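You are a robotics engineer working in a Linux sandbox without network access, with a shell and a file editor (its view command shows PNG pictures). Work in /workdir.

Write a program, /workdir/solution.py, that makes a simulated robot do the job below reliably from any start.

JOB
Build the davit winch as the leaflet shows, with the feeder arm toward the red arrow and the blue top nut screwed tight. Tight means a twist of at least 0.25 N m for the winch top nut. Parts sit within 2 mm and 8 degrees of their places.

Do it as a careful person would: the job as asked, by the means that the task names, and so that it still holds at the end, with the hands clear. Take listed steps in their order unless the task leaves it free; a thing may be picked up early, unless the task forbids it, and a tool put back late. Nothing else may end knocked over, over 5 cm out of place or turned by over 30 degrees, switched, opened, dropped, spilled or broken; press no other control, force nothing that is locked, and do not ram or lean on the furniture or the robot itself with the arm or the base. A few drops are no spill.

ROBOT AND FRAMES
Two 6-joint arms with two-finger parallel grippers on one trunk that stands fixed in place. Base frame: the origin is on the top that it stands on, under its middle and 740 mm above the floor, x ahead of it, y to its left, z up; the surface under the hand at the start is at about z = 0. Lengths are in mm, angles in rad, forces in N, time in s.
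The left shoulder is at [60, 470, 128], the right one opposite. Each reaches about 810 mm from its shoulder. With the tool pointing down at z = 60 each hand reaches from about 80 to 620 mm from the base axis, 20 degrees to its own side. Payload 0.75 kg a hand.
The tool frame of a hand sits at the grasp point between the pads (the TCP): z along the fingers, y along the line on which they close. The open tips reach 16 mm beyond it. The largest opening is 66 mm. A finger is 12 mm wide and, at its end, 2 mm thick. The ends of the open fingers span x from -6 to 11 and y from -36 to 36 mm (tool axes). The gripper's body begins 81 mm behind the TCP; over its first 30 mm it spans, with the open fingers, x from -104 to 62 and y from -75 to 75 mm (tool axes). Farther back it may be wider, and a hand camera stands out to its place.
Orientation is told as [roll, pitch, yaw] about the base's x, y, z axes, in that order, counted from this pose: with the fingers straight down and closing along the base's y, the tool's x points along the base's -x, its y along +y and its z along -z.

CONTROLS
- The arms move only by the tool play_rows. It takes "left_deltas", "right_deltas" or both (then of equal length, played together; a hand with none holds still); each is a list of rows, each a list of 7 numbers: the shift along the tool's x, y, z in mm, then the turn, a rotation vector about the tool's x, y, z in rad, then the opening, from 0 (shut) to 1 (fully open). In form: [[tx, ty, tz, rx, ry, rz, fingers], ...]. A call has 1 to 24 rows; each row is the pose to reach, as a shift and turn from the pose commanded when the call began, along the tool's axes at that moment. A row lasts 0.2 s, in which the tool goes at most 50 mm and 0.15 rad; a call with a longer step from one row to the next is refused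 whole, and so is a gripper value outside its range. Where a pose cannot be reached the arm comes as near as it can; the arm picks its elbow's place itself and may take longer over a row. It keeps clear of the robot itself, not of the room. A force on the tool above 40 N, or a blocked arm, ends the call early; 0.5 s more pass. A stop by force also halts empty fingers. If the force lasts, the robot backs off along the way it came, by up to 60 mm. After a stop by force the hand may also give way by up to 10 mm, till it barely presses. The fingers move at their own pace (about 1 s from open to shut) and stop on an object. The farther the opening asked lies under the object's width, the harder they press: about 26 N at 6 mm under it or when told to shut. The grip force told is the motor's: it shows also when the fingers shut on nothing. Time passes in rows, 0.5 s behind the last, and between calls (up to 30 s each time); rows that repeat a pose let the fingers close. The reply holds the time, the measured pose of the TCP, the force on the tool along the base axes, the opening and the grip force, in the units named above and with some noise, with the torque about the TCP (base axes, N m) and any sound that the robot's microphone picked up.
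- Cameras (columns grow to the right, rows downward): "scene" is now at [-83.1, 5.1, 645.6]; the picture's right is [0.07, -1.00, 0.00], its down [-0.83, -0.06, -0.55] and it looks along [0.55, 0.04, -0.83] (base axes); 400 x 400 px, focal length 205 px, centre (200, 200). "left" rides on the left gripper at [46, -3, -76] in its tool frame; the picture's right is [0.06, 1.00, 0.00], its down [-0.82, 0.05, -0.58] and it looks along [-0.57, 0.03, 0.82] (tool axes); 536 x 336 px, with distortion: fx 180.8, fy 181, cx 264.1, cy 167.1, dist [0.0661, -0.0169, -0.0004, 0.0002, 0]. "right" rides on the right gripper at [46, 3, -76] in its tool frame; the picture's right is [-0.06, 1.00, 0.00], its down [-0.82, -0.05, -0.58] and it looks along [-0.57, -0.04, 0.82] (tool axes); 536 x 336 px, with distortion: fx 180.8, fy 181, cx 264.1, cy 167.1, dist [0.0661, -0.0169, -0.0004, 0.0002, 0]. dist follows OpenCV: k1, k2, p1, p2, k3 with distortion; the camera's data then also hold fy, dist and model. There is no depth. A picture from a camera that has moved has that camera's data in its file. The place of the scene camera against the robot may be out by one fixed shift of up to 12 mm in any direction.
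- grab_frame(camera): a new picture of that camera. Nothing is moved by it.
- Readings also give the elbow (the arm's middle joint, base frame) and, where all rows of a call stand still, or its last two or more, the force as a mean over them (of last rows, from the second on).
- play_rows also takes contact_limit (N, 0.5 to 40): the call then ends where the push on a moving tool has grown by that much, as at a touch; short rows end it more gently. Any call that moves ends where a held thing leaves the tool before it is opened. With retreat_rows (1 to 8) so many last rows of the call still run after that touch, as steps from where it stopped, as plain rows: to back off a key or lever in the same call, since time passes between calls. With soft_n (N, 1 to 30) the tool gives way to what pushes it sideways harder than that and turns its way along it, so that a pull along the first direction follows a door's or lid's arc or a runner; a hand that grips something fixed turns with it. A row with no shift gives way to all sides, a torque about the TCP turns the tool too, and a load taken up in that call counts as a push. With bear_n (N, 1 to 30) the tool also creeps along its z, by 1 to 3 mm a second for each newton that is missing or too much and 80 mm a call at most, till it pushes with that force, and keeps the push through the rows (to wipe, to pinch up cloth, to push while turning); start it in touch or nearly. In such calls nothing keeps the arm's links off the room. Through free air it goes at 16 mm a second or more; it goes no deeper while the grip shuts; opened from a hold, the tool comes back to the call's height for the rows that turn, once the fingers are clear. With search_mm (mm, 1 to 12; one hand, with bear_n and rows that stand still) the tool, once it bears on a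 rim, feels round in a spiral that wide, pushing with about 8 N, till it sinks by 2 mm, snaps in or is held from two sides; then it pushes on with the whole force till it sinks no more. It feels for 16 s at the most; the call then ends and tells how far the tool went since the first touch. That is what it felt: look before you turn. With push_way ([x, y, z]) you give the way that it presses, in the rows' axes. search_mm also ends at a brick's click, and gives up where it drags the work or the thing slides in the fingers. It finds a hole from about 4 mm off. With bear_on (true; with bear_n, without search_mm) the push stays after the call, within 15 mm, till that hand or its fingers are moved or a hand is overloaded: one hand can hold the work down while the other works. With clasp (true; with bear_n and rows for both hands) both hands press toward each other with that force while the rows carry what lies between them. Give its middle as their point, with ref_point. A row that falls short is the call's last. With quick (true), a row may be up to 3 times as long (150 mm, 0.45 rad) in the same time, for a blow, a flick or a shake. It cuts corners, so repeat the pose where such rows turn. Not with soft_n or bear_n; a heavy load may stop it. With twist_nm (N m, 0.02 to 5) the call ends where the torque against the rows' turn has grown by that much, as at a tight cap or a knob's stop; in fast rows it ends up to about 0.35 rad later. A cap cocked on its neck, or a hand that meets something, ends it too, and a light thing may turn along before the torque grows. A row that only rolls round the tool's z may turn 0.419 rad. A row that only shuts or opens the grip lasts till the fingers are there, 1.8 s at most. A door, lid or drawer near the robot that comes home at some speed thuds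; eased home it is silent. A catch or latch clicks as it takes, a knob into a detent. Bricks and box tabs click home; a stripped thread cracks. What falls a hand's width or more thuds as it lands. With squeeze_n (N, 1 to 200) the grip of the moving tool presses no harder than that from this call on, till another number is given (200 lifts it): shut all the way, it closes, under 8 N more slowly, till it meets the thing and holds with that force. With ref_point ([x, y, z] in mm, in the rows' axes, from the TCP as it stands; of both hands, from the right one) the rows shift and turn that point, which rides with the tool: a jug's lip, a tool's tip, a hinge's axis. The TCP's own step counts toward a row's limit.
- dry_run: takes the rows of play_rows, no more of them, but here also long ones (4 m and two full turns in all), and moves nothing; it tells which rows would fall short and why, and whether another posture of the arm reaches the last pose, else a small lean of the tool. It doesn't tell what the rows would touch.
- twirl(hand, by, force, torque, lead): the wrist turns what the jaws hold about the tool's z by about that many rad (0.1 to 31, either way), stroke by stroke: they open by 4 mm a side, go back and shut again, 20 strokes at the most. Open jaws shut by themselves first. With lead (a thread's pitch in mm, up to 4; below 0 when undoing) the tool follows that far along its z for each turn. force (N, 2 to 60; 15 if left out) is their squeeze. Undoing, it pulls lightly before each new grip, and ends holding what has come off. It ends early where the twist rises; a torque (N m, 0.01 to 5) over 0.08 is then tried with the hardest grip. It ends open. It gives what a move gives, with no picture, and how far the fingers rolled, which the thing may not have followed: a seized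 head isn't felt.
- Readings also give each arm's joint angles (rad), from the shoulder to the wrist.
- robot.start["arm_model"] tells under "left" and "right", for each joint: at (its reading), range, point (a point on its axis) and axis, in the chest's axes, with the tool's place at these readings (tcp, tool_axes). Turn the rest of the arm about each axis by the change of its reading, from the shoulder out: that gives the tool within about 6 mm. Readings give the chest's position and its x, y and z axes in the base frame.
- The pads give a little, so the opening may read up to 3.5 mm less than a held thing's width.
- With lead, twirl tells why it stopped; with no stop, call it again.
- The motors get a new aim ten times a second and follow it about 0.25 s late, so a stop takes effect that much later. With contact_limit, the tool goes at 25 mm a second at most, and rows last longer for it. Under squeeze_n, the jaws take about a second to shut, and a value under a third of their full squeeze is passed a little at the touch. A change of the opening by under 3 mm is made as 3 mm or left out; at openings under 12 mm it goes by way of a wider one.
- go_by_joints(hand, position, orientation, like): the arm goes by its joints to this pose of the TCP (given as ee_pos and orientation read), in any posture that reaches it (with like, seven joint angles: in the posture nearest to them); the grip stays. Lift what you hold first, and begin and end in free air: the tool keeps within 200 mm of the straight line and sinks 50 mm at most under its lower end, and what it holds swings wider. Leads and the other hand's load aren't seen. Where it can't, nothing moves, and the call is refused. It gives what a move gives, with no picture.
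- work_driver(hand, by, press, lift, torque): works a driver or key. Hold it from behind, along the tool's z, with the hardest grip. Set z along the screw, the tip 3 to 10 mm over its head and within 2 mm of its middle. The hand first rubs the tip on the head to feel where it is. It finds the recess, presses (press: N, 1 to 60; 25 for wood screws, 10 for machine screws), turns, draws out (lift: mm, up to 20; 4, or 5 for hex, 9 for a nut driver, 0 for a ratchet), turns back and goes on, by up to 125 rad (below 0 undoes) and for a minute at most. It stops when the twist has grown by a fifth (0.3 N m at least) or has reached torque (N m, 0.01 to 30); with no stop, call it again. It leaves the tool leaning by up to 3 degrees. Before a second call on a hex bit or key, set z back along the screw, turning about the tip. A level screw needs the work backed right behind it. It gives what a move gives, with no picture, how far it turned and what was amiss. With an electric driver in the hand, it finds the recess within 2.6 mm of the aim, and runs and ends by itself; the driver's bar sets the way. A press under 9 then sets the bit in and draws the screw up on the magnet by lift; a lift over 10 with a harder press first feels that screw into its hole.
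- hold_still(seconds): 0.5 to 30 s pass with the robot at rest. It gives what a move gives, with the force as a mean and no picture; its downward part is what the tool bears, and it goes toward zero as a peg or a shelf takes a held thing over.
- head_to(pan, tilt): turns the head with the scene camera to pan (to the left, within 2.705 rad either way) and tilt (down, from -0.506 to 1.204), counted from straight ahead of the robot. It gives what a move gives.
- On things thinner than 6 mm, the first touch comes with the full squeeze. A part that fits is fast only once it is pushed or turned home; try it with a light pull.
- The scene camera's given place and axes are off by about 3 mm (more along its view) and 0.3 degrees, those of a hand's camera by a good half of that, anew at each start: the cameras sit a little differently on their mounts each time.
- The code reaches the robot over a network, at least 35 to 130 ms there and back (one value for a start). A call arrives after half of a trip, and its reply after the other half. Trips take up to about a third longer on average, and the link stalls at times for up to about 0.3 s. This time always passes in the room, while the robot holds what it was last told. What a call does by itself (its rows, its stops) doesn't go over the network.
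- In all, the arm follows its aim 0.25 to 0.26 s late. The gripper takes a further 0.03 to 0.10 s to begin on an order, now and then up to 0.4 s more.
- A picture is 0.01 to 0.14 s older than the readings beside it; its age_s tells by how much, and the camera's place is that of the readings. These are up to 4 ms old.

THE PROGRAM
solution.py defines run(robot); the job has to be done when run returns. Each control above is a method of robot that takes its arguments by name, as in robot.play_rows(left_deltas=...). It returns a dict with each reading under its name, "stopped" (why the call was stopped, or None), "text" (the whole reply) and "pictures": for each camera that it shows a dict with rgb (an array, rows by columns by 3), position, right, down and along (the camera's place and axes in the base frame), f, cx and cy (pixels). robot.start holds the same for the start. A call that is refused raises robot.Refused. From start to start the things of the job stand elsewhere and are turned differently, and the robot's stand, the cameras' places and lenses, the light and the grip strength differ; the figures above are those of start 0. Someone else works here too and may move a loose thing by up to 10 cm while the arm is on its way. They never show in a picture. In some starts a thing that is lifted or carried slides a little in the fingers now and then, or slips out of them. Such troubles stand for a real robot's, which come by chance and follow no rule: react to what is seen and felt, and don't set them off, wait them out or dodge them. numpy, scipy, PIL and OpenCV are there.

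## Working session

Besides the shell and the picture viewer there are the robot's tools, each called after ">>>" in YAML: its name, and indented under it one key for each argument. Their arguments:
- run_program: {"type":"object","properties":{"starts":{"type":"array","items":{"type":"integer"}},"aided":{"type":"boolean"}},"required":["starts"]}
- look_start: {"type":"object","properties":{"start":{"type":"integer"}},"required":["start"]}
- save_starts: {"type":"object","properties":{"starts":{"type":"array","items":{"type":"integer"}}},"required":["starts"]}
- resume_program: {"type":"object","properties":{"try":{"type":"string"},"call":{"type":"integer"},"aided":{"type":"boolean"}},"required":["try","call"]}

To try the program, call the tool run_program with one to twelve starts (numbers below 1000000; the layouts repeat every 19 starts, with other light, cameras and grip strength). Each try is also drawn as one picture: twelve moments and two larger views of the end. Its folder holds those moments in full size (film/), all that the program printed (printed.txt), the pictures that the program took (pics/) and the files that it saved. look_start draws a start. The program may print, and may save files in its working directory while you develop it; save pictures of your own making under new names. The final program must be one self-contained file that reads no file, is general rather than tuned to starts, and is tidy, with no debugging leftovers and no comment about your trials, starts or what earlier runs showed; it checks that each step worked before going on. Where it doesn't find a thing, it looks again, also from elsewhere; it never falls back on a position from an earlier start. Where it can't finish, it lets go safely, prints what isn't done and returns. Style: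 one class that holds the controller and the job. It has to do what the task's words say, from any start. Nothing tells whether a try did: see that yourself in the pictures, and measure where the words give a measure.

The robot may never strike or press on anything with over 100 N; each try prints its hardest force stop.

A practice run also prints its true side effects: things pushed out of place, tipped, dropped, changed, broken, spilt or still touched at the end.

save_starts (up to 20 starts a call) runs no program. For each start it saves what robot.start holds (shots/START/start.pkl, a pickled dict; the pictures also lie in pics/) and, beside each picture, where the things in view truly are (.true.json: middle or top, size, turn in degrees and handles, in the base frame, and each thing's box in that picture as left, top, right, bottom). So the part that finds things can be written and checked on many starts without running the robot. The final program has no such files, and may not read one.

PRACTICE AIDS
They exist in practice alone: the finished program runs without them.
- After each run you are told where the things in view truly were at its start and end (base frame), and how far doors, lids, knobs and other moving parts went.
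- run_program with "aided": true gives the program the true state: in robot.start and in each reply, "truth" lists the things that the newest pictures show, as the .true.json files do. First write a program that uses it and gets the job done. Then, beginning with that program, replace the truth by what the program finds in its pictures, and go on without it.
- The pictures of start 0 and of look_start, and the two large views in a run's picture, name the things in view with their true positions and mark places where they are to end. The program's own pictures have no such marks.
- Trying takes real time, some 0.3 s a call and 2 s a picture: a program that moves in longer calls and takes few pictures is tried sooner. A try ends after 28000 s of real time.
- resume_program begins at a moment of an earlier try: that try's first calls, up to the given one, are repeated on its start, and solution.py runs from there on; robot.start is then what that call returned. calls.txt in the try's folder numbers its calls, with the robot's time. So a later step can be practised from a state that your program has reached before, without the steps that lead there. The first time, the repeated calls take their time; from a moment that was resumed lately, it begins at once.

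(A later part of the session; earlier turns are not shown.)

```bash
cd /workdir; cat src/f_motion.py src/h_job.py
```

```text
from e_plan import *  #DEV


class Setback(Exception):
    """A step didn't go as it should."""


class Winch:
    """The controller of both arms, and the job."""

    def __init__(self, robot):
        self.robot = robot
        self.reply = robot.start
        self.arms = [self.make_arm(name) for name in ('left', 'right')]
        self.pedestal = self.leaflet = self.mat = None
        self.loose, self.fitted, self.holders, self.letdowns, self.failed_holds = [], [], [], [], []
        self.floor = TALLEST

    # ------------------------------------------------------------ moving

    def make_arm(self, name):
        arm = arm_dimensions(self.reply['arm_model'][name], np.array(self.reply['chest position'], float))
        arm.name, arm.held, arm.opening, arm.parked = name, None, 66.0, False
        arm.errors, arm.doubt = np.zeros(len(ERROR_SPREAD)), np.diag(ERROR_SPREAD ** 2)
        arm.lags, arm.lag_doubt = USUAL_LAGS.copy(), np.array([np.diag(row ** 2) for row in LAG_SPREAD])
        arm.q = np.array(self.reply[name + '_joint angles'])[[0, 1, 3, 4, 5, 6]]
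        self.read(arm)
        arm.command = arm.read
        arm.given = arm.mount = inverse(arm.read) @ camera_pose(self.reply['pictures'][name])
        return arm

    def read(self, arm):
        turn = Rotation.from_euler('xyz', self.reply[arm.name + '_orientation']).as_matrix()
        arm.read = pose(turn @ POINTING_DOWN, self.reply[arm.name + '_ee_pos'])
        arm.gap = self.reply[arm.name + '_finger_gap']
        q = joints_for(arm, arm.read)
        if q is not None:
            forget(arm, q - arm.q)
            arm.q = q

    def tool(self, arm):
        """Where the tool truly is."""
        return true_pose(arm, arm.q, arm.read)[0]

    def regain(self, arm):
        """Makes the present pose the commanded one, where it isn't known what was last commanded."""
        arm.command = arm.read
        try:
            self.reply = self.robot.go_by_joints(
                hand=arm.name, position=self.reply[arm.name + '_ee_pos'],
                orientation=self.reply[arm.name + '_orientation'], like=self.reply[arm.name + '_joint angles'])
        except self.robot.Refused:
            return
        self.read(arm)

    def play(self, arm, poses, **options):
        """Commands these poses, one a row. False if the robot stopped on the way or led the tool by itself."""
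        for first in range(0, len(poses), 24):
            back = inverse(arm.command)
            rows = [[*map(float, to_vector(back @ M)), arm.opening / 66] for M in poses[first:first + 24]]
            try:
                self.reply = self.robot.play_rows(**{arm.name + '_deltas': rows}, **options)
            except self.robot.Refused as refusal:
                raise Setback(f'a move was refused: {refusal}')
            self.read(arm)
            arm.command = poses[first + len(rows) - 1]
            if self.reply['stopped'] or 'search_mm' in options or 'commanded pose' in self.reply['text']:
                self.regain(arm)
                return False
        return True

    def follow(self, arm, path, pace=1.0, learn=True, **options):
        """Leads the joints' readings along this path, commanding ahead by what each joint trails."""
        start, lag = arm.q, arm.q - joints_for(arm, arm.command)
        commands, last, moved = [start - lag], start, np.zeros(6)
        for q in path:
            going = abs(q - last) > (0.0015 if len(path) > 1 else 1e-5)
            step = np.where(going, q - last, 0)
            moved = np.where(step * moved < 0, step, moved + step)
            lag = np.where(going, lag_at(arm, q, np.sign(step)), lag)
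            if len(commands) == 1:
                commands.append(start - lag)
            last = np.where(going, q, last)
            commands.append(last - lag)
        commands = np.array(commands)
        poses = [forward(arm, q)[0] for q in commands]
        steps = np.array([to_vector(inverse(a) @ b) for a, b in zip(poses, poses[1:])])
        length = np.r_[0, np.cumsum(np.maximum(norm(steps[:, :3]) / 40, norm(steps[:, 3:]) / 0.12) / pace + 1e-6)]
        count = math.ceil(length[-1] + min(1.5, 3 * length[-1]))
        speeds = np.minimum(1, (np.minimum(np.arange(count) + 0.3, np.arange(count)[::-1]) + 0.6) / 1.9)
        marks = np.cumsum(speeds) / speeds.sum() * length[-1]
        rows = [forward(arm, [np.interp(mark, length, joint) for joint in commands.T])[0] for mark in marks]
        done = self.play(arm, rows + rows[-1:], **options)
        if done and learn and abs(arm.q - last).max() > 0.045:
            self.regain(arm)
        elif done and learn:
            learn_lags(arm, arm.q - commands[-1], moved)
        return done

    def straight(self, arm, goal, pace=0.5, learn=True, **options):
        """Moves the tool along a line to this true pose."""
        start = self.tool(arm)
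        way = to_vector(inverse(start) @ goal)
        count = int(max(norm(way[:3]) / 12, norm(way[3:]) / 0.1)) + 1
        path = [readings_for(arm, start @ from_vector(way * (k + 1) / count)) for k in range(count)]
        if any(q is None for q in path):
            raise Setback('out of reach')
        return self.follow(arm, path, pace, learn, **options)

    def nudge(self, arm, goal, point, learn=True):
        """A short, exact move of a point on the tool. A joint that would have to turn back is spared if it can be."""
        tool = self.tool(arm)
        weights = 1 / np.array([0.4, 0.4, 0.8, 0.012, 0.012, 0.015])
        wanted = weights * np.r_[apply(goal, point) - apply(tool, point), to_vector(goal @ inverse(tool))[3:]]
        if norm(wanted / weights) > 30:
            return self.straight(arm, goal, learn=learn)
        read, points, axes = forward(arm, arm.q)
        J = weights[:, None] * jacobian(pose(p=apply(read, point)), points, axes)
        lag, options = arm.q - joints_for(arm, arm.command), []
        up, down = lag_at(arm, arm.q, 1), lag_at(arm, arm.q, -1)
        for used in np.ndindex((2,) * 6):
            step = np.linalg.lstsq(J * used, wanted, rcond=1e-9)[0]
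            play = abs(np.where(step > 0, up, down) - lag)
            options.append((norm(J @ step - wanted) ** 2 + norm(used * norm(J.T) * (0.12 * play + 0.0005)) ** 2, step))
        return self.follow(arm, [arm.q + min(options, key=lambda option: option[0])[1]], 0.3, learn)

    def relax(self, arm):
        """Stops pressing on anything, without moving."""
        self.play(arm, [forward(arm, arm.q - lag_at(arm, arm.q, 0))[0]])

    def travel(self, arm, goal):
        """Moves the tool to this true pose by a way that is clear of everything."""
        points = hand_points(arm.gap)
        if arm.held:
            points = np.vstack([points, apply(arm.grip, part_points(arm.held.form))])
        path = route(self.room(arm.held), arm, self.tool(arm), goal, points)
        if path is None:
            raise Setback('no free way')
        if not self.follow(arm, [q - joint_errors(arm, q - arm.errors[:6]) @ arm.errors for q in path[1:]]):
            raise Setback(f'a move was cut short ({self.reply["stopped"]})')

    def try_travel(self, arm, goal):
        try:
            self.use(arm)
            self.travel(arm, goal)
        except Setback:
            return False
        return True

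    def rise(self, arm, by):
        self.straight(arm, shifted(self.tool(arm), by * UP), learn=False)

    def set_gap(self, arm, gap):
        arm.opening = min(66.0, gap)
        self.play(arm, [arm.command] * (math.ceil(abs(arm.opening - arm.gap) / 14) + 1))

    def parts_bulk(self, without=None):
        return self.holders + [row for part in self.loose + self.fitted if part is not without for row in bulk_of(part)]

    def room(self, without=None):
        """What stands in the way of the arms."""
        rows = [MAST] + cylinders_of([tier[1:] for tier in PEDESTAL], self.pedestal) + self.parts_bulk(without)
        for side in (1, -1):
            rows += [(*apply(self.pedestal, (side * SOCKET, 0, 0))[:2], 8.5, DISC_TOP, SOCKET_TOP),
                     (*apply(self.pedestal, (0, side * POCKET, 0))[:2], 10, DISC_TOP, POCKET_TOP)]
        return Record(cylinders=np.array(rows), pedestal=self.pedestal, leaflet=self.leaflet, mat=self.mat,
                      floor=self.floor, failed_holds=self.failed_holds)

    def park(self, arm):
        """Takes the hand out of the other's way, to its own side."""
        side = np.sign(arm.shoulder[1])
        if not arm.parked:
            self.travel(arm, pose(tool_axes(0, 0.2), arm.shoulder * (1, 1, 0) + (330, side * 10, 300)))
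            arm.parked = True

    def use(self, arm):
        for other in self.arms:
            if other is not arm:
                self.park(other)
        arm.parked = False

    # ------------------------------------------------------------ handling parts

    def plan(self, part, step):
        """The next leg of the part's way. It ends at the part's seat or, without gates, on the mat for another hold."""
        form, room, seat = part.form, self.room(part), self.pedestal @ step.seat
        here = hold_costs(room, self.arms, form, part.place, 20, 12)
        if not form.standing:
            there = hold_costs(room, self.arms, form, seat, step.gates[0] - seat[2, 3], 5)
            endings = setting_down(form, there, seat, step.gates)
        elif form.standing.holder:
            endings = standing_up(room, self.arms, form, [seat], step.gates)
        else:
            endings = standing_up(room, self.arms, form, map(upright, self.free_spots(room, form)[:4]), ())
        best = best_leg(form, self.arms, here, endings)
        if best.cost > here.min() + endings.costs.min() + 6 and not form.holder:
            turns = np.arange(0, TURN, TURN / (8 if form.standing else 4 if form.period > 1 else 1))
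            for count, spot in enumerate(self.free_spots(room, form)):
                if count >= 8 and best.cost < math.inf:
                    break
                for turn in turns:
                    place = upright(spot, yaw_of(part.place) + turn)
                    between = hold_costs(room, self.arms, form, place, 20, 12)
                    leg = best_leg(form, self.arms, here, setting_down(form, between, place, ()))
                    leg.cost += best_leg(form, self.arms, between, endings).cost + 5
                    best = min(best, leg, key=lambda option: option.cost)
        best.part = part
        return best

    def free_spots(self, room, form):
        """Places on the mat, well apart, where such a part can be set down; those that suit both hands come first."""
        cells = [cell for cell in self.mat_cells(25, 40) if norm(cell[:2] - MAST[:2]) > 190
                 and clearance(room, cell[None] + 3 * UP, floor=False) > min(39, form.radius + 20)]
        spots = []
        for cell in sorted(cells, key=lambda cell: sum((norm(cell - arm.shoulder) - 480) ** 2 for arm in self.arms)):
            if all(norm(cell - spot) > 60 for spot in spots):
                spots.append(cell)
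        return spots

    def grasp(self, leg, rise):
        return shifted(grasp_pose(leg.form, leg.part.place, leg.hold, leg.tilt), rise * UP)

    def approach(self, leg):
        """Takes the hand over the part and finds it again. False if it has moved so that a new plan is needed."""
        arm, part, before = leg.arm, leg.part, leg.part.place
        self.use(arm)
        arm.opening = min(66.0, leg.hold.width + 14)
        self.travel(arm, self.grasp(leg, leg.form.height - leg.form.level + 40))
        view = self.look(arm)
        self.sight_pedestal(arm, view)
        if not self.spot_again(arm, view, part, 20):
            raise Setback('it is not where it was')
        change = to_vector(inverse(before) @ part.place)
        return norm(change[:3]) < 10 and abs(change[5]) < 0.35

    def reach_for(self, leg):
        """Brings the open fingers down on either side of the part, looking at it on the way."""
        arm, part = leg.arm, leg.part
        rises, short = [leg.form.height - leg.form.level + 8, 4, 0], 0
        for count in range(14):
            rise = rises.pop(0)
            moved = self.nudge(arm, self.grasp(leg, rise), PADS)
            self.follow_part(arm, part)
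            off = apply(self.tool(arm), PADS) - apply(self.grasp(leg, 0), PADS)
            x, y, z = off @ rot(2, yaw_of(part.place) + leg.hold.yaw)
            short = short + 1 if z > rise + 3.5 else 0
            if not moved or short > 2 or z > rise + 9:
                raise Setback('the fingers are blocked')
            if not rises:
                amiss = max(abs(x) / 1.8, abs(y) / 3, -z / 2.2) > 0.9 + 0.06 * count
                rises = [10, 4, 0] if amiss else [-0.3] if z > 0.7 + 0.3 * count else []
                if not rises:
                    return
        raise Setback('the fingers do not get to it')

    def pick(self, leg):
        arm, part = leg.arm, leg.part
        self.reach_for(leg)
        # The closing fingers centre the part between them and turn it till it lies flush.
        tool = self.tool(arm)
        across = math.atan2(-tool[0, 1], tool[1, 1])
        arm.grip = inverse(tool) @ upright(part.place[:3, 3], across - leg.hold.yaw)
        arm.grip[1, 3] = (inverse(self.grasp(leg, 0)) @ part.place)[1, 3]
        arm.taken, arm.illusion = arm.grip, np.eye(4)
        self.set_gap(arm, 0)
        if abs(arm.gap - leg.hold.width + 1.5) > 3.5:
            raise Setback('the fingers missed it')
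        arm.held = part
        self.holders += holder_of(part)
        sunk, part.holder = sunk_depth(part.holder), []
        self.straight(arm, shifted(self.tool(arm), (3 * sunk + 15) * UP))
        self.watch(arm, anew=True)
        if leg.rights:
            self.regard_as(arm, leg.form.standing, leg.hold.stands)

    def regard_as(self, arm, form, frame):
        """From now on the held part counts as of this form, whose frame lies so in the former one's."""
        arm.held.form, arm.grip, arm.taken = form, arm.grip @ frame, arm.taken @ frame
        arm.illusion = inverse(frame) @ arm.illusion @ frame

    def carrying(self, arm, goal, level):
        """The tool's pose at which the held part is upright over its goal, with its bottom at this level."""
        return shifted(goal, (level - goal[2, 3]) * UP) @ inverse(arm.grip)

    def level(self, arm):
        return (self.tool(arm) @ arm.grip)[2, 3]

    def astray(self, arm, goal):
        """How far the held part is from the upright line through its goal."""
        return norm((self.tool(arm) @ arm.grip - goal)[:2, 3])

    def lower(self, arm, goal, level, guided=True):
        """Brings the held part to this level over its goal, and looks at it."""
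        body = apply(self.carrying(arm, goal, max(level, goal[2, 3])), HAND_BODY)
        if clearance(self.room(arm.held), body) < 1:
            raise Setback('it has slid so that the hand has no room')
        self.nudge(arm, self.carrying(arm, goal, level), arm.grip[:3, 3], not guided)
        self.watch(arm, guided)

    def feel(self, arm):
        """Lets the robot feel round for the way down."""
        self.play(arm, [arm.command] * 3, bear_n=5, push_way=list(map(float, -arm.command[2, :3])), search_mm=3)
        self.watch(arm, True)

    def sink(self, arm, goal, level):
        """Lowers a guided part by stages, so that a snag is noticed before the fingers slide. False if it sticks."""
        for aim in [*np.arange(self.level(arm) - 12, level + 6, -24), level]:
            if self.level(arm) > aim + 4:
                self.lower(arm, goal, aim)
            if self.level(arm) > aim + 7:
                self.feel(arm)
            if self.level(arm) > aim + 7:
                return False
        return True

    def pass_gate(self, arm, goal, gate, guided):
        """Brings the held part past a level from which it is guided. False if it doesn't go in."""
        if guided and not self.sink(arm, goal, gate + 10):
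            return False
        for above in (10, 5.5, 2):
            if self.level(arm) > gate + above + 1.5:
                self.lower(arm, goal, gate + above, guided)
        if self.level(arm) > gate - 2:
            if not guided and self.astray(arm, goal) > 4:
                return False
            self.lower(arm, goal, gate - 5)
        if self.level(arm) > gate - 2:
            self.feel(arm)
        return self.level(arm) < gate - 2

    def press_home(self, arm, goal, gates):
        """Lowers the held part onto its seat. False if it sticks, though it is felt round and turned to and fro."""
        seat = goal[2, 3]
        if not gates:
            self.lower(arm, goal, seat + 6, False)
        elif self.level(arm) > seat + 12 and not self.sink(arm, goal, seat + 6):
            return False
        for beyond_seat in (2, 5):
            self.lower(arm, goal, seat - beyond_seat)
            if self.level(arm) < seat + 1:
                break
        if not gates:
            return self.level(arm) < seat + 8
        if self.level(arm) > seat + 2.5:
            self.feel(arm)
        for turn in (0.06, -0.06, 0.15, -0.15, 0.0):
            if seat + 2.2 < self.level(arm) < gates[-1] - 5:
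                self.lower(arm, goal @ pose(rot(2, turn)), seat - 4)
        return self.level(arm) < seat + 2.5 and self.astray(arm, goal) < 5

    def put(self, arm, goal, gates):
        """Sets the held part down at its goal and lets go of it."""
        part, top = arm.held, max([goal[2, 3], *gates])
        self.travel(arm, self.carrying(arm, goal, top + 25))
        for attempt in range(5):
            # The picture may have misled or missed a slide: trust by turns the picture and the grip as it was taken.
            if attempt == 3:
                arm.grip, arm.illusion, arm.matched = arm.taken, np.eye(4), 0.0
            self.watch(arm, anew=attempt not in (0, 3))
            if all(self.pass_gate(arm, goal, gate, gate < top) for gate in gates) and self.press_home(arm, goal, gates):
                self.relax(arm)
                self.set_gap(arm, arm.gap + (7.5 if gates else 14))
                arm.held, part.place = None, goal
                self.rise(arm, 25)
                return
            self.rise(arm, max(10, top + 25 - self.level(arm)))
        raise Setback('it does not go in')

    def put_back(self, leg):
        """Returns the held part to where it was taken from."""
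        arm, part, holder = leg.arm, leg.part, leg.form.holder
        if self.astray(arm, self.pedestal) < 10 and self.level(arm) < POST_TOP + 15:
            self.rise(arm, POST_TOP + 25 - self.level(arm))
        if part.form is not leg.form:
            self.regard_as(arm, leg.form, inverse(leg.hold.stands))
        self.put(arm, part.place, [part.place[2, 3] + sunk_depth(holder)] if holder else [])
        part.holder = holder
        self.holders = [row for row in self.holders if row not in holder_of(part)]

    # ------------------------------------------------------------ the top nut

    def over_nut(self, yaw, level):
        """The tool's pose on the post's axis, with the fingertips 5 mm over this level."""
        return pose(tool_axes(yaw, 0), self.pedestal[:3, 3] + (level + 20.5) * UP)

    def plan_strokes(self, level):
        """The arm that is to turn the nut, the hand's yaw at which a stroke begins, and a stroke's angle."""
        room, options = self.room(), []
        for arm in self.arms:
            natural = math.atan2(*(self.pedestal[:3, 3] - arm.shoulder)[1::-1])
            turns = np.linspace(2.2, -2.2, 23)
            tools = [self.over_nut(natural + turn, level) for turn in turns]
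            free = [strain(room, arm, tool) < math.inf and clearance(room, apply(tool, HAND_BODY)) > 12
                    for tool in tools]
            cost = strain(room, arm, tools[11])
            options += [(cost - 2 * (turns[i] - turns[j]), arm, natural + turns[i], turns[i] - turns[j])
                        for i in range(23) for j in range(i + 4, 23) if all(free[i:j + 1])]
        if not options:
            raise Setback('no hand can turn it')
        return min(options, key=lambda option: option[0])[1:]

    def roll(self, arm, angle, down, pace, **options):
        """Turns the hand about its own axis while it goes down. False if the robot stopped it."""
        start, count = arm.command, math.ceil(abs(angle) / pace)
        poses = [start @ pose(rot(2, angle * share), down * share * UP) for share in np.arange(1, count + 1) / count]
        size = int(2.9 / pace)
        return all(self.play(arm, poses[first:first + size], **options) for first in range(0, count, size))

    def twist(self, arm):
        """The torque against a clockwise turn of the hand."""
        return -arm.read[:3, 2] @ self.reply[arm.name + '_ft_torque']

    def pull_tight(self, arm, idle):
        """Turns on by small steps. True once the nut bears well over the twist that is asked."""
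        twists = []
        for _ in range(12):
            self.play(arm, [arm.command @ pose(rot(2, 0.06))] * 3)
            twists.append(self.twist(arm) - idle)
            if twists[-1] > THREAD.tight + 0.09:
                return True
        return sorted(twists)[-2] > THREAD.tight + 0.03

    def tighten(self, nut):
        """Screws the nut down in strokes, and pulls it tight."""
        level, idle = nut.place[2, 3], 0.08
        arm, yaw, stroke = self.plan_strokes(level)
        self.use(arm)
        arm.opening = 2 * nut.form.radius + 14
        self.travel(arm, self.over_nut(yaw, level + 25))
        for count in range(int(45 / stroke)):
            for _ in range(4):
                self.sight_pedestal(arm, self.look(arm))
                goal = self.over_nut(yaw, level)
                if norm((self.tool(arm) - goal)[:3, 3]) < 1.3:
                    break
                self.nudge(arm, goal, np.zeros(3))
            self.set_gap(arm, 0)
            if abs(arm.gap - 2 * nut.form.radius + 2.5) > 4:
                raise Setback('the fingers missed it')
            first = arm.q[5]
            ran = self.roll(arm, stroke, THREAD.pitch * stroke / TURN + (count == 0), 0.25, twist_nm=0.15)
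            level = max(THREAD.end, level - THREAD.pitch * (arm.q[5] - first) / TURN)
            tight = not (ran and self.twist(arm) < 0.2) and self.pull_tight(arm, idle)
            self.set_gap(arm, 2 * nut.form.radius + 14)
            if tight:
                self.regain(arm)
                self.rise(arm, 25)
                nut.place = shifted(nut.place, (THREAD.end - nut.place[2, 3]) * UP)
                return
            self.roll(arm, first - arm.q[5], -2, 0.41)
        raise Setback('it does not get tight')

    # ------------------------------------------------------------ the job

    def prepare(self):
        self.find_bench()
        self.calibrate(self.arms[0], 4)
        self.calibrate(self.arms[1], 1)
        self.survey([step.kind for step in STEPS], strays=())

    def look_again(self, around, lost):
        """Sets aside what is known of the lost part and of those near a point, and looks for them anew."""
        doubtful = [part for part in self.loose if part is lost or norm(part.place[:2, 3] - around[:2]) < 60]
        self.loose = [part for part in self.loose if not any(part is one for one in doubtful)]
        self.holders = [row for row in self.holders
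                        if norm(row[:2] - around[:2]) > 25 or norm(row[:2] - lost.place[:2, 3]) > 5]
        self.survey([part.kind for part in doubtful], around)

    def let_go(self, arm):
        if arm.opening == 0:
            self.set_gap(arm, arm.gap + 10)
        arm.held = None
        self.rise(arm, 30)

    def recover(self, leg):
        """Gets the hand free after a setback and finds out where the part is. True if it has come to its seat."""
        arm, part = leg.arm, leg.part
        if self.holds(arm):
            try:
                self.put_back(leg)
                return False
            except Setback:
                if self.holds(arm):
                    raise
        around = (apply(self.tool(arm), PADS) if arm.held else part.place[:3, 3]) * (1, 1, 0)
        if not arm.held:
            self.letdowns.append(Record(form=part.form, place=part.place))
            self.failed_holds.append(self.grasp(leg, 0))
        self.let_go(arm)
        if leg.gates and norm((around - leg.goal[:3, 3])[:2]) < 25 and self.is_seated(arm, part, leg.goal):
            return True
        self.look_again(around, part)
        return False

    def lying_about(self, kind):
        return [part for part in self.loose if part.kind == kind]

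    def next_leg(self, step):
        """The best move for any loose part of the step's kind. Where there is none, such a part is sought anew."""
        for _ in range(3):
            legs = [self.plan(part, step) for part in self.lying_about(step.kind)]
            if any(leg.cost < math.inf for leg in legs):
                return min(legs, key=lambda leg: leg.cost)
            if legs:
                self.letdowns.append(Record(form=legs[0].form, place=legs[0].part.place))
                self.look_again(legs[0].part.place[:3, 3] * (1, 1, 0), legs[0].part)
            else:
                self.survey([step.kind])
        raise Setback('no hold is found' if legs else 'it is not found')

    def fit(self, step):
        """Brings one part to its seat, beginning anew after a setback."""
        for _ in range(12):
            leg = self.next_leg(step)
            try:
                if not self.approach(leg):
                    continue
                self.pick(leg)
                self.put(leg.arm, leg.goal, leg.gates)
                done = bool(leg.gates) and self.confirm(leg)
            except Setback as setback:
                print(f'{step.kind}: {setback}')
                done = self.recover(leg)
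            if done:
                leg.part.place = leg.goal
                self.loose = [part for part in self.loose if part is not leg.part]
                self.fitted.append(leg.part)
                return
        raise Setback('it could not be fitted')

    def confirm(self, leg):
        """Whether the part, which was felt to go in, shows at its seat or at least lies nowhere else."""
        kind = leg.part.kind
        if self.is_seated(leg.arm, leg.part, leg.goal):
            return True
        count = len(self.lying_about(kind))
        self.look_again(leg.goal[:3, 3] * (1, 1, 0), leg.part)
        if len(self.lying_about(kind)) == count:
            return False
        print(f'{kind}: it went in and lies nowhere else, but the pictures do not confirm that it is seated')
        return True

    def leave(self):
        """Lowers whatever is still held till it rests on something, lets go and takes both hands away."""
        for arm in self.arms:
            try:
                if self.holds(arm):
                    down = shifted(self.tool(arm), (MAT - self.level(arm)) * UP)
                    self.straight(arm, down, learn=False, contact_limit=15)
                if arm.opening == 0:
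                    self.let_go(arm)
                if self.leaflet is not None:
                    self.park(arm)
            except Setback as setback:
                print(f'The {arm.name} hand could not be parked: {setback}')

    def build(self):
        undone = [f'fit the {step.kind}' for step in STEPS] + ['tighten the top nut']
        try:
            self.prepare()
            for step in STEPS:
                self.fit(step)
                undone.pop(0)
            self.tighten(self.fitted[-1])
            print('The winch is built and its top nut is tight.')
        except (Setback, self.robot.Refused) as setback:
            print(f'Stopped ({setback}). Not done: {", ".join(undone)}.')
        self.leave()


def run(robot):
    Winch(robot).build()
```

```bash
cd /workdir; cat dev/lg.sh; grep -n -E "SETBACK|UNSEEN|RETRY|TIGHT|SOUND|REFUSED|TRACE|RECOVERED|FALLEN" runs/030_start1*/log.txt | cut -c1-220
```

```text
#!/bin/bash
# lg.sh run from to
awk -v a=${2:-0} -v b=${3:-99999} '$1+0>=a && $1+0<=b || $1+0==0' /workdir/runs/$1/log.txt | sed 's/  */ /g; s/\[ /[/g; s/ \]/]/g; s/\. /  /g; s/\.\]/]/g; s/  */ /g; s/-0\([] ]\)/0\1/g; s/; the commanded pose is now the measured one//; s/CALL play_rows//; s/.push_way.: [^]]*\],*//; s/stopped: stopped in row//' | cut -c1-${W:-190}
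runs/030_start100/log.txt:775: 736  946 TIGHT True [0.42 0.54] gap 37.8
runs/030_start102/log.txt:779: 743  958 TIGHT True [0.19 0.2  0.29 0.36 0.43] gap 37.7
runs/030_start103/log.txt:339: 303  496 SETBACK thrust ring it is not where it was
runs/030_start103/log.txt:345: 308  505 RECOVERED False
runs/030_start103/log.txt:784: 735 1022 TIGHT True [0.55] gap 38.4
runs/030_start104/log.txt:777: 735  990 TIGHT True [0.31 0.41 0.46] gap 37.8
runs/030_start108/log.txt:254: 223  364 SETBACK large gear a move was cut short (None)
runs/030_start108/log.txt:261: 229  372 RECOVERED False
runs/030_start108/log.txt:301: 265  428 SETBACK small gear the fingers are blocked
runs/030_start108/log.txt:307: 270  435 RECOVERED False
runs/030_start108/log.txt:827: 781 1048 TIGHT True [0.53] gap 37.8
runs/030_start109/log.txt:776: 729  968 TIGHT True [0.44] gap 37.8
runs/030_start110/log.txt:420: 384  590 RETRY home
runs/030_start110/log.txt:591: 543  798 SOUND heard thud
runs/030_start110/log.txt:594: 545  802 SETBACK black jaw a move was cut short (None)
runs/030_start110/log.txt:637: 589  891 RECOVERED False
runs/030_start111/log.txt:479: 443  645 UNSEEN spacer 0.44/23 [ 0.2 -0.   0.1] ped 0.81/96 odd 0.6 d [ 0.2 -0.2  0.2]
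runs/030_start111/log.txt:796: 755 1054 TIGHT True [0.45] gap 37.6
```

```bash
cd /workdir; cat src/g_look.py
```

```text
    # ------------------------------------------------------------ looking

    def look(self, arm):
        """A picture from this hand, with the fingers blotted out."""
        view = make_view(self.robot.grab_frame(camera=arm.name)['pictures'][arm.name])
        arm.read = view.read = view.camera @ inverse(arm.given)
        view.joints = arm.q
        view.camera = self.tool(arm) @ arm.mount
        mask_fingers(view, arm.mount, arm.gap)
        return view

    def adopt(self, arm, view, fit):
        arm.errors, arm.doubt = fit.errors, fit.doubt
        view.camera = self.tool(arm) @ arm.mount

    def sight_pedestal(self, arm, view, first=None):
        """Refines the arm's errors from the pedestal. False if it doesn't show well enough."""
        back = inverse(self.pedestal)
        covers = [(*apply(back, (x, y, 0))[:2], *rest) for x, y, *rest in self.parts_bulk(arm.held)]
        reaches = (6, 4, 3, 2, 2) if first is None else (12, 9, 6, 4, 3, 2, 2)
        fit = observe(arm, view, lambda eye: pedestal_outline(eye, covers), self.pedestal, reaches, (0.55, 30), first)
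        if fit is None or fit.oddness > 8:
            return False
        self.adopt(arm, view, fit)
        return True

    def outline_of(self, part, place, holder=()):
        """The part's outline, less what other things hide of it at this place."""
        others = [row for row in self.room(part).cylinders[1:]
                  if not (holder and norm(row[:2] - place[:2, 3]) < 5)]

        def outline(eye):
            edges = part_outline(part.form, eye, holder)
            return edges[~behind(apply(place, edges[:, :3]), apply(place, eye), others, 0.8)]
        return outline

    def fit_part(self, arm, view, part, place, doubt=None):
        """Fits a part that stands upright about here; with doubt, whatever was seen of it before is set aside."""
        if doubt:
            watch_anew(arm, part.form, doubt)
        return observe(arm, view, self.outline_of(part, place, part.holder), place, (4, 3, 2, 1.5), (0.45, 10),
                       form=part.form)

    def settle(self, arm, view, part, fit):
        self.adopt(arm, view, fit)
        yaw, period = yaw_of(part.place), part.form.period
        part.place = upright(fit.place[:3, 3], yaw + (period and wrap(yaw_of(fit.place) - yaw, period)))

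    def spot_again(self, arm, view, part, half):
        """Finds the part within half of where it was last seen. False if it isn't there."""
        fits = []
        for hit in spot_part(view, part.form, part.place[:2, 3], half, part.place[2, 3], 2):
            fit = self.fit_part(arm, view, part, hit.place, 2.5)
            if fit and hit.match + fit.support > 0.95:
                fits.append(fit)
        if fits:
            self.settle(arm, view, part, max(fits, key=lambda fit: fit.support))
        return bool(fits)

    def follow_part(self, arm, part):
        """Looks at the part that the hand is nearing."""
        view = self.look(arm)
        self.sight_pedestal(arm, view)
        fit = self.fit_part(arm, view, part, part.place)
        if fit and fit.oddness < 5 and fit.support > 0.6:
            self.settle(arm, view, part, fit)
        elif not self.spot_again(arm, view, part, 8):
            raise Setback('the part is not where it was')

    def fit_grip(self, arm, view, spread, reaches):
        """Fits the held part, which may have moved in the fingers by this spread."""
        expected = inverse(arm.mount) @ arm.grip @ arm.illusion
        total = spread + depth_doubt(arm.held.form, expected)
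        fit = fit_outline(view, self.outline_of(arm.held, self.tool(arm) @ arm.grip), expected, total, reaches)
        fit.grip = arm.grip @ from_vector(spread @ np.linalg.solve(total, to_vector(inverse(expected) @ fit.pose)))
        return fit

    def holds(self, arm):
        return arm.held is not None and arm.gap > 0.4 * min(hold.width for hold in arm.held.form.holds)

    def check_hold(self, arm):
        if not self.holds(arm):
            raise Setback('it slipped out of the fingers')

    def watch(self, arm, guided=False, anew=False):
        """Looks how the held part sits in the fingers, and where the hand is against the pedestal.

        Faint edges mislead, so unless it is looked at anew, a slide is believed only where it fits far better.
        A part that is guided can slide only up or down.
        """
        self.check_hold(arm)
        view = self.look(arm)
        fit = kept = self.fit_grip(arm, view, play_in_grip(arm, 0.05, 0.001), (2, 1.5))
        if not guided:
            near = self.fit_grip(arm, view, play_in_grip(arm, (0.7, 0.3, 0.7), (0.01, 0.015, 0.005)), (6, 4, 3, 2, 1.5))
            fit = near if near.support > max(0.45, fit.support + (0.08 if anew else 0.22)) else fit
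        if anew or fit.support < 0.55 * arm.matched:
            spread = spread_of((0.2, 0.2, 3), 0.003) if guided else play_in_grip(arm, (3, 0.55, 3), (0.02, 0.12, 0.02))
            slid = self.fit_grip(arm, view, spread, (8, 6, 4, 3, 2, 1.5))
            fit = slid if slid.support > fit.support + 0.3 and slid.count >= 10 else fit
        if fit is not kept:
            arm.grip, arm.illusion = fit.grip, inverse(fit.grip) @ arm.mount @ fit.pose
        arm.matched = fit.support if anew else (arm.matched + fit.support) / 2
        blot(view, apply(fit.pose, part_points(arm.held.form)), 5)
        self.sight_pedestal(arm, view)

    def seen_at(self, arm, part, place):
        """Whether the hand's camera shows the top of the part at this place on the pedestal."""
        view, outline = self.look(arm), self.outline_of(part, place)
        self.sight_pedestal(arm, view)

        def top(eye):
            edges = outline(eye)
            return edges[edges[:, 2] > part.form.height - 9]

        expected = inverse(view.camera) @ place
        fit = fit_outline(view, top, expected, spread_of((0.7, 0.7, 2), (0.01, 0.01, 0.06)), (5, 4, 3, 2, 1.5))
        off = to_vector(inverse(expected) @ fit.pose)
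        return fit.support > part.form.shows and fit.count > 11 and norm(off[:2]) < 2.5 and abs(off[2]) < 3

    def is_seated(self, arm, part, place):
        """Looks for the part at this place: from where the hand is, then from elsewhere."""
        if self.seen_at(arm, part, place):
            return True
        for option in vantages(self.room(), arm, place[:3, 3] + part.form.height * UP, 190)[:11:5]:
            if self.try_travel(arm, option.tool) and self.seen_at(arm, part, place):
                return True
        return False

    # ------------------------------------------------------------ finding the things

    def view_scene(self, picture):
        """Finds pedestal, mat and leaflet, to about a centimetre; the pedestal's yaw up to quarter turns."""
        view = make_view(picture)
        place, match = spot_pedestal(view, (350, 0), 300, np.radians(np.arange(0, 90, 10)))
        if match < 0.5:
            return False
        edges = np.vstack([loop(PLATE, PLATE_TOP, 9, 0.06), rim(60, 34.7)])
        place = view.camera @ fit_outline(view, lambda eye: edges, inverse(view.camera) @ place,
                                          spread_of((8, 8, 3), (0.005, 0.005, 0.1)), (3, 2, 1.5)).pose
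        self.pedestal = upright([*place[:2, 3], 0], yaw_of(place))
        self.mat = spot_mat(view, self.pedestal)
        self.leaflet, match = spot_leaflet(view, self.mat)
        return match > 0.4

    def find_bench(self):
        pan, tilt = self.reply['head pan, tilt']
        seen = self.view_scene(self.reply['pictures']['scene'])
        for by in (0.0, 0.3, -0.3):
            if not seen:
                self.reply = self.robot.head_to(pan=pan + by, tilt=min(1.2, tilt + 0.1))
                seen = self.view_scene(self.robot.grab_frame(camera='scene')['pictures']['scene'])
        if not seen:
            raise Setback('the pedestal and the leaflet were not found')
        for arm in self.arms:
            self.regain(arm)
            self.park(arm)
        self.view_scene(self.robot.grab_frame(camera='scene')['pictures']['scene'])

    def calibrate(self, arm, quarters):
        """Learns the camera's place from the fingers, and the arm's errors from several views of the pedestal."""
        view = make_view(self.robot.start['pictures'][arm.name])
        fit = fit_outline(view, lambda eye: finger_outline(66), inverse(arm.given), spread_of((1.3, 1.3, 2), 0.002),
                          (12, 7, 4, 2, 2), frame=np.eye(4))
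        if fit.support > 0.6:
            arm.mount = inverse(fit.pose)
        options = vantages(self.room(), arm, self.pedestal[:3, 3] + 60 * UP, 250)
        visited, good = [], 0
        while options and good < 3 and len(visited) < 7:
            option = min(options, key=lambda option: option.cost - 5 * min(
                [norm(to_vector(inverse(option.tool) @ tool)[3:]) for tool in visited] + [0.8]))
            options = [other for other in options if other is not option]
            visited.append(option.tool)
            if not self.try_travel(arm, option.tool):
                continue
            view = self.look(arm)
            if good:
                good += self.sight_pedestal(arm, view)
                continue
            yaws = yaw_of(self.pedestal) + np.radians([90 * k + off for k in range(quarters) for off in (-5, 0, 5)])
            place, match = spot_pedestal(view, self.pedestal[:2, 3], 45, yaws)
            if match > 0.6:
                turn = round(wrap(yaw_of(place) - yaw_of(self.pedestal)) / (TURN / 4)) * TURN / 4
                self.pedestal = self.pedestal @ pose(rot(2, turn))
                good += self.sight_pedestal(arm, view, place)
        if not good:
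            raise Setback(f'the {arm.name} hand does not see the pedestal')

    def on_mat(self, points):
        """Which points lie on the mat, beside the pedestal's plate."""
        on_plate = (abs(apply(inverse(self.pedestal), points)[..., :2]) < PLATE[0]).all(-1)
        return (abs(apply(inverse(self.mat.place), points)[..., :2]) < self.mat.half).all(-1) & ~on_plate

    def mat_cells(self, step, margin):
        xs, ys = [np.linspace(-half, half, round(2 * half / step) + 1) for half in self.mat.half - margin]
        cells = apply(self.mat.place, block(xs, ys, (0,)))
        return cells[self.on_mat(cells)]

    def covered(self, view, cells):
        """Which of these points show well in the view."""
        eye = view.camera[:3, 3]
        local = apply(inverse(view.camera), cells)
        near = (norm(local) < 320) & (eye[2] - cells[:, 2] > 0.6 * norm(local)) & (local[:, 2] > 0)
        for offset in block((-15, 15), (-15, 15), (0,)):
            near &= in_sight(view, pixels_of(view, cells + offset))
        return near & ~behind(cells, eye, self.room().cylinders[1:], 5)

    def spot_form(self, arm, view, kind, form, cells):
        """What looks like a part of this form among the cells. Stray forms and former letdowns count for less."""
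        centre = (cells.min(0) + cells.max(0))[:2] / 2
        hits = spot_part(view, form, centre, norm(cells[:, :2] - centre).max() + 25, form.rests, 4)
        if form.standing:
            hits = [near for hit in hits for near in spot_part(view, form, hit.place[:2, 3], 8, form.rests, 1)]
        found = []
        for hit in hits:
            part = Record(kind=kind, form=form, place=hit.place, holder=form.holder, eye=view.camera[:3, 3])
            near = norm(cells[:, :2] - hit.place[:2, 3]).min() < 35 and self.on_mat(hit.place[:3, 3])
            fit = self.fit_part(arm, view, part, hit.place, 2.5) if near else None
            part.score = hit.match + fit.support - 0.15 * (form is not SHAPES[kind]) if fit else 0.0
            if part.score > 1.0:
                part.place = upright([*fit.place[:2, 3], form.rests], yaw_of(fit.place))
                part.score -= 0.25 * sum(one.form is form and norm((one.place - part.place)[:2, 3]) < 12
                                         for one in self.letdowns)
                found.append(part)
        return found

    def sift(self, candidates, wanted):
        """The best candidates that lie neither in nor behind other things, where a part is easily mistaken."""
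        chosen = []
        for part in sorted(candidates, key=lambda part: -part.score - 0.012 * min(part.form.radius, 25)):
            room_for = sum(other.kind == part.kind for other in chosen) < wanted.count(part.kind)
            taken = np.array([*self.room().cylinders, *[row for other in chosen for row in bulk_of(other)]])
            apart = (norm(taken[:, :2] - part.place[:2, 3]) > taken[:, 2] + 0.7 * part.form.radius).all()
            face = apply(part.place, [part.form.face[0] * UP])
            if room_for and apart and not behind(face, part.eye, taken[1:], -3).any():
                chosen.append(part)
        return chosen

    def survey(self, wanted, around=None, strays=STRAYS):
        """Looks over the mat, or first around a point, till parts of all these kinds are found."""
        cells = self.mat_cells(25, 20)
        self.floor = TALLEST
        worth = np.ones(len(cells)) if around is None else np.exp(-norm(cells - around) / 70)
        room, options, candidates, chosen = self.room(), [], [], []
        for arm in self.arms:
            lens = self.look(arm)
            for target in self.mat_cells(110, 55):
                for option in vantages(room, arm, target, 235)[:6:5]:
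                    lens.camera = option.tool @ arm.mount
                    options.append(Record(arm=arm, tool=option.tool, cost=option.cost, shows=self.covered(lens, cells)))
        while options and worth.any() and (len(chosen) < len(wanted) or min(part.score for part in chosen) < 1.15):
            best = max(options, key=lambda option: worth @ option.shows / (4 + option.cost + 4 * option.arm.parked))
            options = [option for option in options if option is not best]
            if not worth @ best.shows:
                break
            if not self.try_travel(best.arm, best.tool):
                continue
            view = self.look(best.arm)
            self.sight_pedestal(best.arm, view)
            shows = self.covered(view, cells)
            worth[shows] = 0
            sure = [part.kind for part in chosen if part.score > 1.4]
            for kind, form in [*SHAPES.items(), *strays]:
                if shows.any() and sure.count(kind) < wanted.count(kind):
                    candidates += self.spot_form(best.arm, view, kind, form, cells[shows])
            chosen = self.sift(candidates, wanted)
        self.loose += chosen
        self.floor = MAT
```

```bash
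cd /workdir; dev/lg.sh 030_start110 525 600; echo; dev/lg.sh 030_start108 215 272
```

```text
 525 778 regain left [0 0.2 0] 
 526 778 watch ['0.21/15', '0.51/35'] dgrip [-0.4 0.1 -1.8] [0.1 0.1 0] off [3.8 -2.4 0] [-1.5 -1.7 -1.2] | ped 0.57/40 odd 0.9 d [-0.3 -0.2 -0.1]
 526 778 FELT [1.1 -1.5 -42.4] level 38.5 F [-1.1, 2.1, 7.3]
 528 780 watch ['0.56/49'] dgrip [0 0 0] [0 0 0] off [2.2 -1.5 -0.3] [-1 -1.5 -0.1] | ped 0.59/39 odd 0.3 d [0 0 -0.1]
 528 780 lower 36.5 -> 38.2 [2.2 -1.5] [-1 -1.5 -0.1] F [3 -3 0]
 530 782 gap 64.2 -> 64.8 0.1
 531 784 straight z 140.5 miss [-0.3 0.4 -0.4] [0 0 -0.2] F [-1.0, 0.2, -7.3]
 532 784 SEEN drum 0.82/66 [0.2 -0.1 0.3] ped 0.72/58 odd 1.3 d [0.5 -0.2 0.4]
 532 784 SNAP 13
 532 784 PLAN black jaw left cost 1.0 link 24 tilt 28.0 yaw -30.0 -55.1 from [553 115] to [365 83 118] 2.2s
 533 789 travel left [551 117 80] miss [-1.3 0.9 0.4]
 534 789 part 0.71/120 odd 0.9 at [551.9 115.4] 0.0 moved [-1.2 0] arm [0.1 -0.1 0.4] | ped none 0.00
 535 790 straight z 48.2 miss [0.8 0.9 0.6] [-0.3 0.1 0.4] F [2.1, -1.0, 3.9]
 535 790 nudge z 36.6 miss [0.8 0.8 0.6] [-0.3 0.1 0.4]
 536 790 part 0.66/119 odd 0.8 at [552.1 115.3] 0.0 moved [0.3 -0.1] arm [0 -0.1 0.2] | ped none 0.00
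 537 792 nudge z 24.5 miss [-1.4 -1.1 -0.5] [-0.3 0.5 -0.3]
 538 792 part 0.71/121 odd 1.0 at [552.3 115.1] 0.0 moved [0.2 -0.2] arm [0.1 0 0.3] | ped none 0.00
 539 794 nudge z 20.5 miss [-1.8 0.1 -1.5] [0.1 0.5 -0.4]
 540 794 part 0.74/123 odd 0.9 at [552.4 115.1] 0.0 moved [0.1 0] arm [0 -0.1 0.1] | ped none 0.00
 541 796 gap 0 -> 45.3 32.9
 542 798 straight z 47.2 miss [-0.3 -0.4 -1.2] [-0.1 0.3 -0.2] F [0.0, -0.7, -7.7]
 543 798 watch ['0.17/24', '0.68/97', '0.68/97'] dgrip [1.4 0 1.1] [0.1 0.4 0] off [156.2 108.1 -94.7] [0 0.3 24.8] | ped none 0.00
 543 798 SOUND heard thud
 544 801  {} |  6 (left hand): the held thing left the tool | 
 545 802 regain left [-0.3 0.1 -3] 
 545 802 SETBACK black jaw a move was cut short (None)
 545 802 SNAP r0545
 546 803 gap 10.0 -> 9.9 0.1
 547 805 straight z 228.5 miss [0.2 0.3 -0.4] [0.2 0 0] F [-10.0, 11.2, -6.6]
 550 809 travel left [474 190 167] miss [0 -0.1 1.2]
 551 809 left ped 0.85/46 odd 1.1 d [0.3 -0.3 0.6]
 552 812 travel left [460 64 161] miss [0.1 0.8 -1.2]
 553 812 left ped none 0.77
 554 815 travel left [398 264 167] miss [-0.4 0.3 -0.7]
 555 815 left ped 0.93/86 odd 0.8 d [0.2 -0.3 0.1]
 556 819 travel left [265 -23 167] miss [-0.7 -0.6 9.4]
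 557 819 left ped none 0.77
 558 823 travel left [494 197 167] miss [1.4 -0.7 -1.2]
 559 823 left ped 0.90/77 odd 0.8 d [-0.2 -0.5 0.1]
 560 827 travel left [192 52 167] miss [-0.6 -1.7 -1]
 561 827 left ped 0.86/63 odd 0.9 d [-0.2 0.2 -0.5]
 562 832 travel left [390 480 300] miss [0.4 0 -3.3]
 563 836 travel right [252 -47 163] miss [-1.2 1.9 -0.9]
 564 836 right ped 0.82/60 odd 0.4 d [-0.2 0.1 0]
 565 838 travel right [400 -45 163] miss [0.1 0.4 0]
 566 838 right ped none 0.72
 567 841 travel right [178 24 163] miss [0.4 0.4 -1.2]
 568 841 right ped 0.72/69 odd 0.8 d [-0.2 0 0.5]
 569 846 travel right [390 -480 300] miss [-1.1 0.7 -0.7]
 570 850 travel left [563 270 167] miss [0.3 0.6 -0.1]
 571 850 left ped 0.92/67 odd 1.3 d [-0.2 -0.8 0.4]
 572 853 travel left [486 345 167] miss [0.3 1.1 -0.2]
 573 853 left ped none 0.00
 574 855 travel left [418 272 167] miss [1.5 1.2 0.7]
 575 855 left ped 0.85/35 odd 0.6 d [0 -0.3 0.2]
 576 860 travel left [591 304 161] miss [-0.5 -0.9 0.2]
 577 860 left ped none 0.00
 578 866 travel left [145 -119 150] miss [-2.2 0.5 1.6]
 579 866 left ped none 0.00
 580 869 travel left [212 45 167] miss [0 1.2 -0.3]
 581 869 left ped none 1.00
 582 874 travel left [528 131 161] miss [-1.2 -0.3 0.9]
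 583 874 left ped none 0.00
 584 880 travel left [115 -82 150] miss [0.8 -0.2 7.1]
 585 880 left ped none 0.00
 587 887 travel left [390 480 300] miss [-0.9 0.8 -0.1]
 588 891 travel right [179 -122 163] miss [0.8 0.4 -1.9]
 589 891 right ped none 1.00
 589 891 RECOVERED False
 592 896 travel right [252 -47 163] miss [0.4 0.8 -1.4]
 593 896 right ped 0.82/61 odd 0.6 d [-0.3 0 -0.1]
 594 899 travel right [107 -198 163] miss [2.3 0.9 1.4]
 595 899 right ped none 0.00
 596 903 travel right [400 -45 163] miss [1 0.4 -0.2]
 597 903 right ped none 0.66
 598 907 travel right [390 -480 300] miss [-2.9 1 0.8]
 599 910 travel left [469 334 167] miss [0.2 0.7 -0.1]
 600 910 left ped 0.81/52 odd 1.1 d [0.3 -0.3 0.5]

 215 355 nudge z 21.0 miss [-0.1 -0.6 -0.4] [-0.1 -0.3 0.1]
 216 355 part 0.97/78 odd 0.8 at [301 -163.9] -0.1 moved [-0.1 0.2] arm [0.1 0.1 0.2] | ped none 0.00
 217 357 nudge z 17.0 miss [0.9 0.1 -0.2] [-0.1 -0.4 0]
 218 357 part 0.99/79 odd 1.3 at [301 -163.8] -0.1 moved [-0.1 0.1] arm [0.1 0.2 0.3] | ped none 0.00
 219 359 gap 0 -> 30.4 33.5
 220 360 straight z 43.5 miss [-0.5 -1 -0.9] [0 0 0.1] F [0.1, 0.1, -7.6]
 221 360 watch ['0.97/60', '0.97/60', '0.95/59'] dgrip [0 0 0] [0 0 0] off [213.8 -37.2 -22.6] [0 -0.1 90] | ped none 1.00
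 222 364  {} |  7 (right hand): the held thing left the tool | 
 223 364 regain right [-0.1 -0.5 -2.4] 
 223 364 SETBACK large gear a move was cut short (None)
 223 364 SNAP r0223
 224 366 gap 10.0 -> 10.1 0.0
 225 367 straight z 124.4 miss [-0.3 -0.4 -1.4] [-0.2 0.3 0.1] F [0.0, 1.0, -5.9]
 228 372 travel right [353 -150 163] miss [0.1 -0.4 -0.8]
 229 372 right ped none 1.00
 229 372 found large gear [316.1 -134.6] 12.4 1.40
 229 372 RECOVERED False
 229 372 PLAN large gear right cost 0.7 link 169 tilt 28.0 yaw 9.1 64.1 from [316 -135] to [338 49 46] 1.3s
 230 379 travel right [313 -135 77] miss [1 0.5 -0.9]
 231 379 part 0.97/78 odd 0.6 at [316.3 -133.2] 12.6 moved [0.2 1.5] arm [0 0 0] | ped 0.79/30 odd 0.6 d [0 -0.4 -0.3]
 232 381 straight z 44.6 miss [-0.4 1.5 0.1] [0 0.1 -0.1] F [0.5, 2.5, 4.6]
 232 381 nudge z 33.0 miss [-0.4 1.4 0.1] [0 0.1 -0.1]
 233 381 part 0.99/79 odd 1.1 at [316.1 -133] 12.7 moved [-0.2 0.1] arm [0.2 -0.2 0.1] | ped none 0.88
 234 383 nudge z 21.0 miss [-1.3 -0.5 -1.1] [0 0.1 -0.2]
 235 383 part 1.00/80 odd 0.4 at [316.1 -133] 12.7 moved [0 0] arm [0 -0.1 0] | ped none 0.00
 236 384 nudge z 17.0 miss [-0.5 0 -1.6] [0 0 -0.1]
 237 384 part 0.99/79 odd 0.3 at [316.1 -133] 12.7 moved [0 0] arm [0 0 0] | ped none 0.00
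 238 386 gap 0 -> 30.8 32.7
 239 388 straight z 42.0 miss [-1 0.2 -1.3] [0 0.3 -0.1] F [-0.2, -0.5, -7.9]
 240 388 watch ['0.94/58', '0.92/57', '0.92/57'] dgrip [0 0 0] [0 0 0] off [-176.4 -49.5 -23.2] [0.3 0.1 -54.8] | ped none 1.00
 241 392 travel right [337 47 111] miss [-1.2 0.1 0.5]
 242 392 watch ['0.88/56', '0.89/55'] dgrip [0 0 0] [0 0 0] off [-0.3 1.7 47.1] [0.1 0 0.2] | ped 0.81/129 odd 0.7 d [0.2 -0.1 -0.4]
 244 394 watch ['0.75/48', '0.84/52'] dgrip [0 0 0] [0 0 0] off [-0.1 0.7 32.5] [0 0.2 -0.1] | ped 0.93/117 odd 0.6 d [-0.1 0.1 -0.1]
 244 394 lower 77.5 -> 78.3 [-0.1 0.7] [0 0.2 -0.1] F [1 2 4]
 246 396 watch ['0.73/45', '0.76/47'] dgrip [0 0 0] [0 0 0] off [-1.8 -0.3 25] [-0.3 0.8 -0.1] | ped 0.91/105 odd 1.0 d [0.1 -0.2 0]
 246 396 lower 73.0 -> 70.8 [-1.8 -0.3] [-0.3 0.8 -0.1] F [1 2 4]
 248 398 watch ['0.77/49'] dgrip [0 0 0] [0 0 0] off [0.4 -0.2 16.9] [-0.1 -0.2 -0.6] | ped 0.90/103 odd 1.0 d [0.3 -0.1 0.1]
 248 398 lower 62.5 -> 62.7 [0.4 -0.2] [-0.1 -0.2 -0.6] F [2 2 4]
 250 400 watch ['0.70/39'] dgrip [0 0 0] [0 0 0] off [0.2 0 6.8] [-0.3 -0.2 -0.1] | ped 0.85/93 odd 0.5 d [0 0.1 0]
 250 400 lower 51.8 -> 52.6 [0.2 0] [-0.3 -0.2 -0.1] F [1 2 4]
 252 401 watch ['0.78/31'] dgrip [0 0 0] [0 0 0] off [1 0 0.1] [-0.2 -0.3 -0.2] | ped 0.81/89 odd 1.1 d [0.2 -0.1 -0.1]
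 252 401 lower 43.8 -> 45.9 [1 0] [-0.2 -0.3 -0.2] F [-3 -6 4]
 254 404 gap 38.3 -> 37.8 0.1
 255 406 straight z 89.2 miss [-0.2 -1 -0.5] [0 -0.1 0] F [1.0, 0.1, -6.5]
 256 406 SEEN large gear 0.67/44 [0.2 -0.1 0.1] ped 0.87/114 odd 0.8 d [-0.3 0.1 -0.1]
 256 406 SNAP 06
 256 406 PLAN small gear left cost 6.9 link 12 tilt 36.0 yaw -66.4 -131.4 from [214 -166] to [390 100 56] 6.9s
 257 416 travel right [390 -480 300] miss [0.2 1 0.1]
 258 422 travel left [213 -162 76] miss [-6.5 3.5 -6.9]
 259 422 part 1.00/60 odd 0.3 at [214.9 -165.7] 11.8 moved [0.6 0] arm [0.1 0 -0.1] | ped none 0.00
 260 424 nudge z 33.4 miss [-3.8 -6.6 8.5] [-1.7 0.3 -0.3]
 261 424 part 1.00/60 odd 0.5 at [214.8 -165.4] 11.7 moved [-0.1 0.3] arm [0.1 0 -0.1] | ped none 0.00
 262 426 nudge z 21.4 miss [-3.1 -5.1 5.8] [0 -0.3 -0.7]
 263 426 part 1.00/60 odd 0.8 at [214.7 -165.2] 11.7 moved [0 0.2] arm [0 0.1 -0.5] | ped none 0.00
 264 428 nudge z 17.4 miss [-1.6 -3.6 4.2] [0.5 0.5 0.8]
 265 428 part 1.00/60 odd 0.5 at [214.7 -165] 11.7 moved [-0.1 0.2] arm [0.1 0 -0.1] | ped none 0.00
 265 428 SETBACK small gear the fingers are blocked
 265 428 SNAP r0265
 266 430 straight z 62.8 miss [-3.3 2.3 -8.1] [0.4 0.9 -0.1] F [-0.2, -1.1, -6.6]
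 269 435 travel left [184 -78 161] miss [-4.8 2.6 -5.5]
 270 435 left ped none 1.00
 270 435 found small gear [214.8 -165.5] 12.1 1.33
 270 435 RECOVERED False
 270 435 PLAN small gear left cost 7.9 link 12 tilt 44.0 yaw -98.6 -131.4 from [215 -166] to [390 100 56] 3.9s
 271 443 travel left [216 -160 76] miss [-6.1 5.7 -12.4]
 272 443 part 1.00/60 odd 0.2 at [214.7 -165.4] 11.7 moved [-0.1 0.2] arm [0 0 0] | ped none 0.00
```

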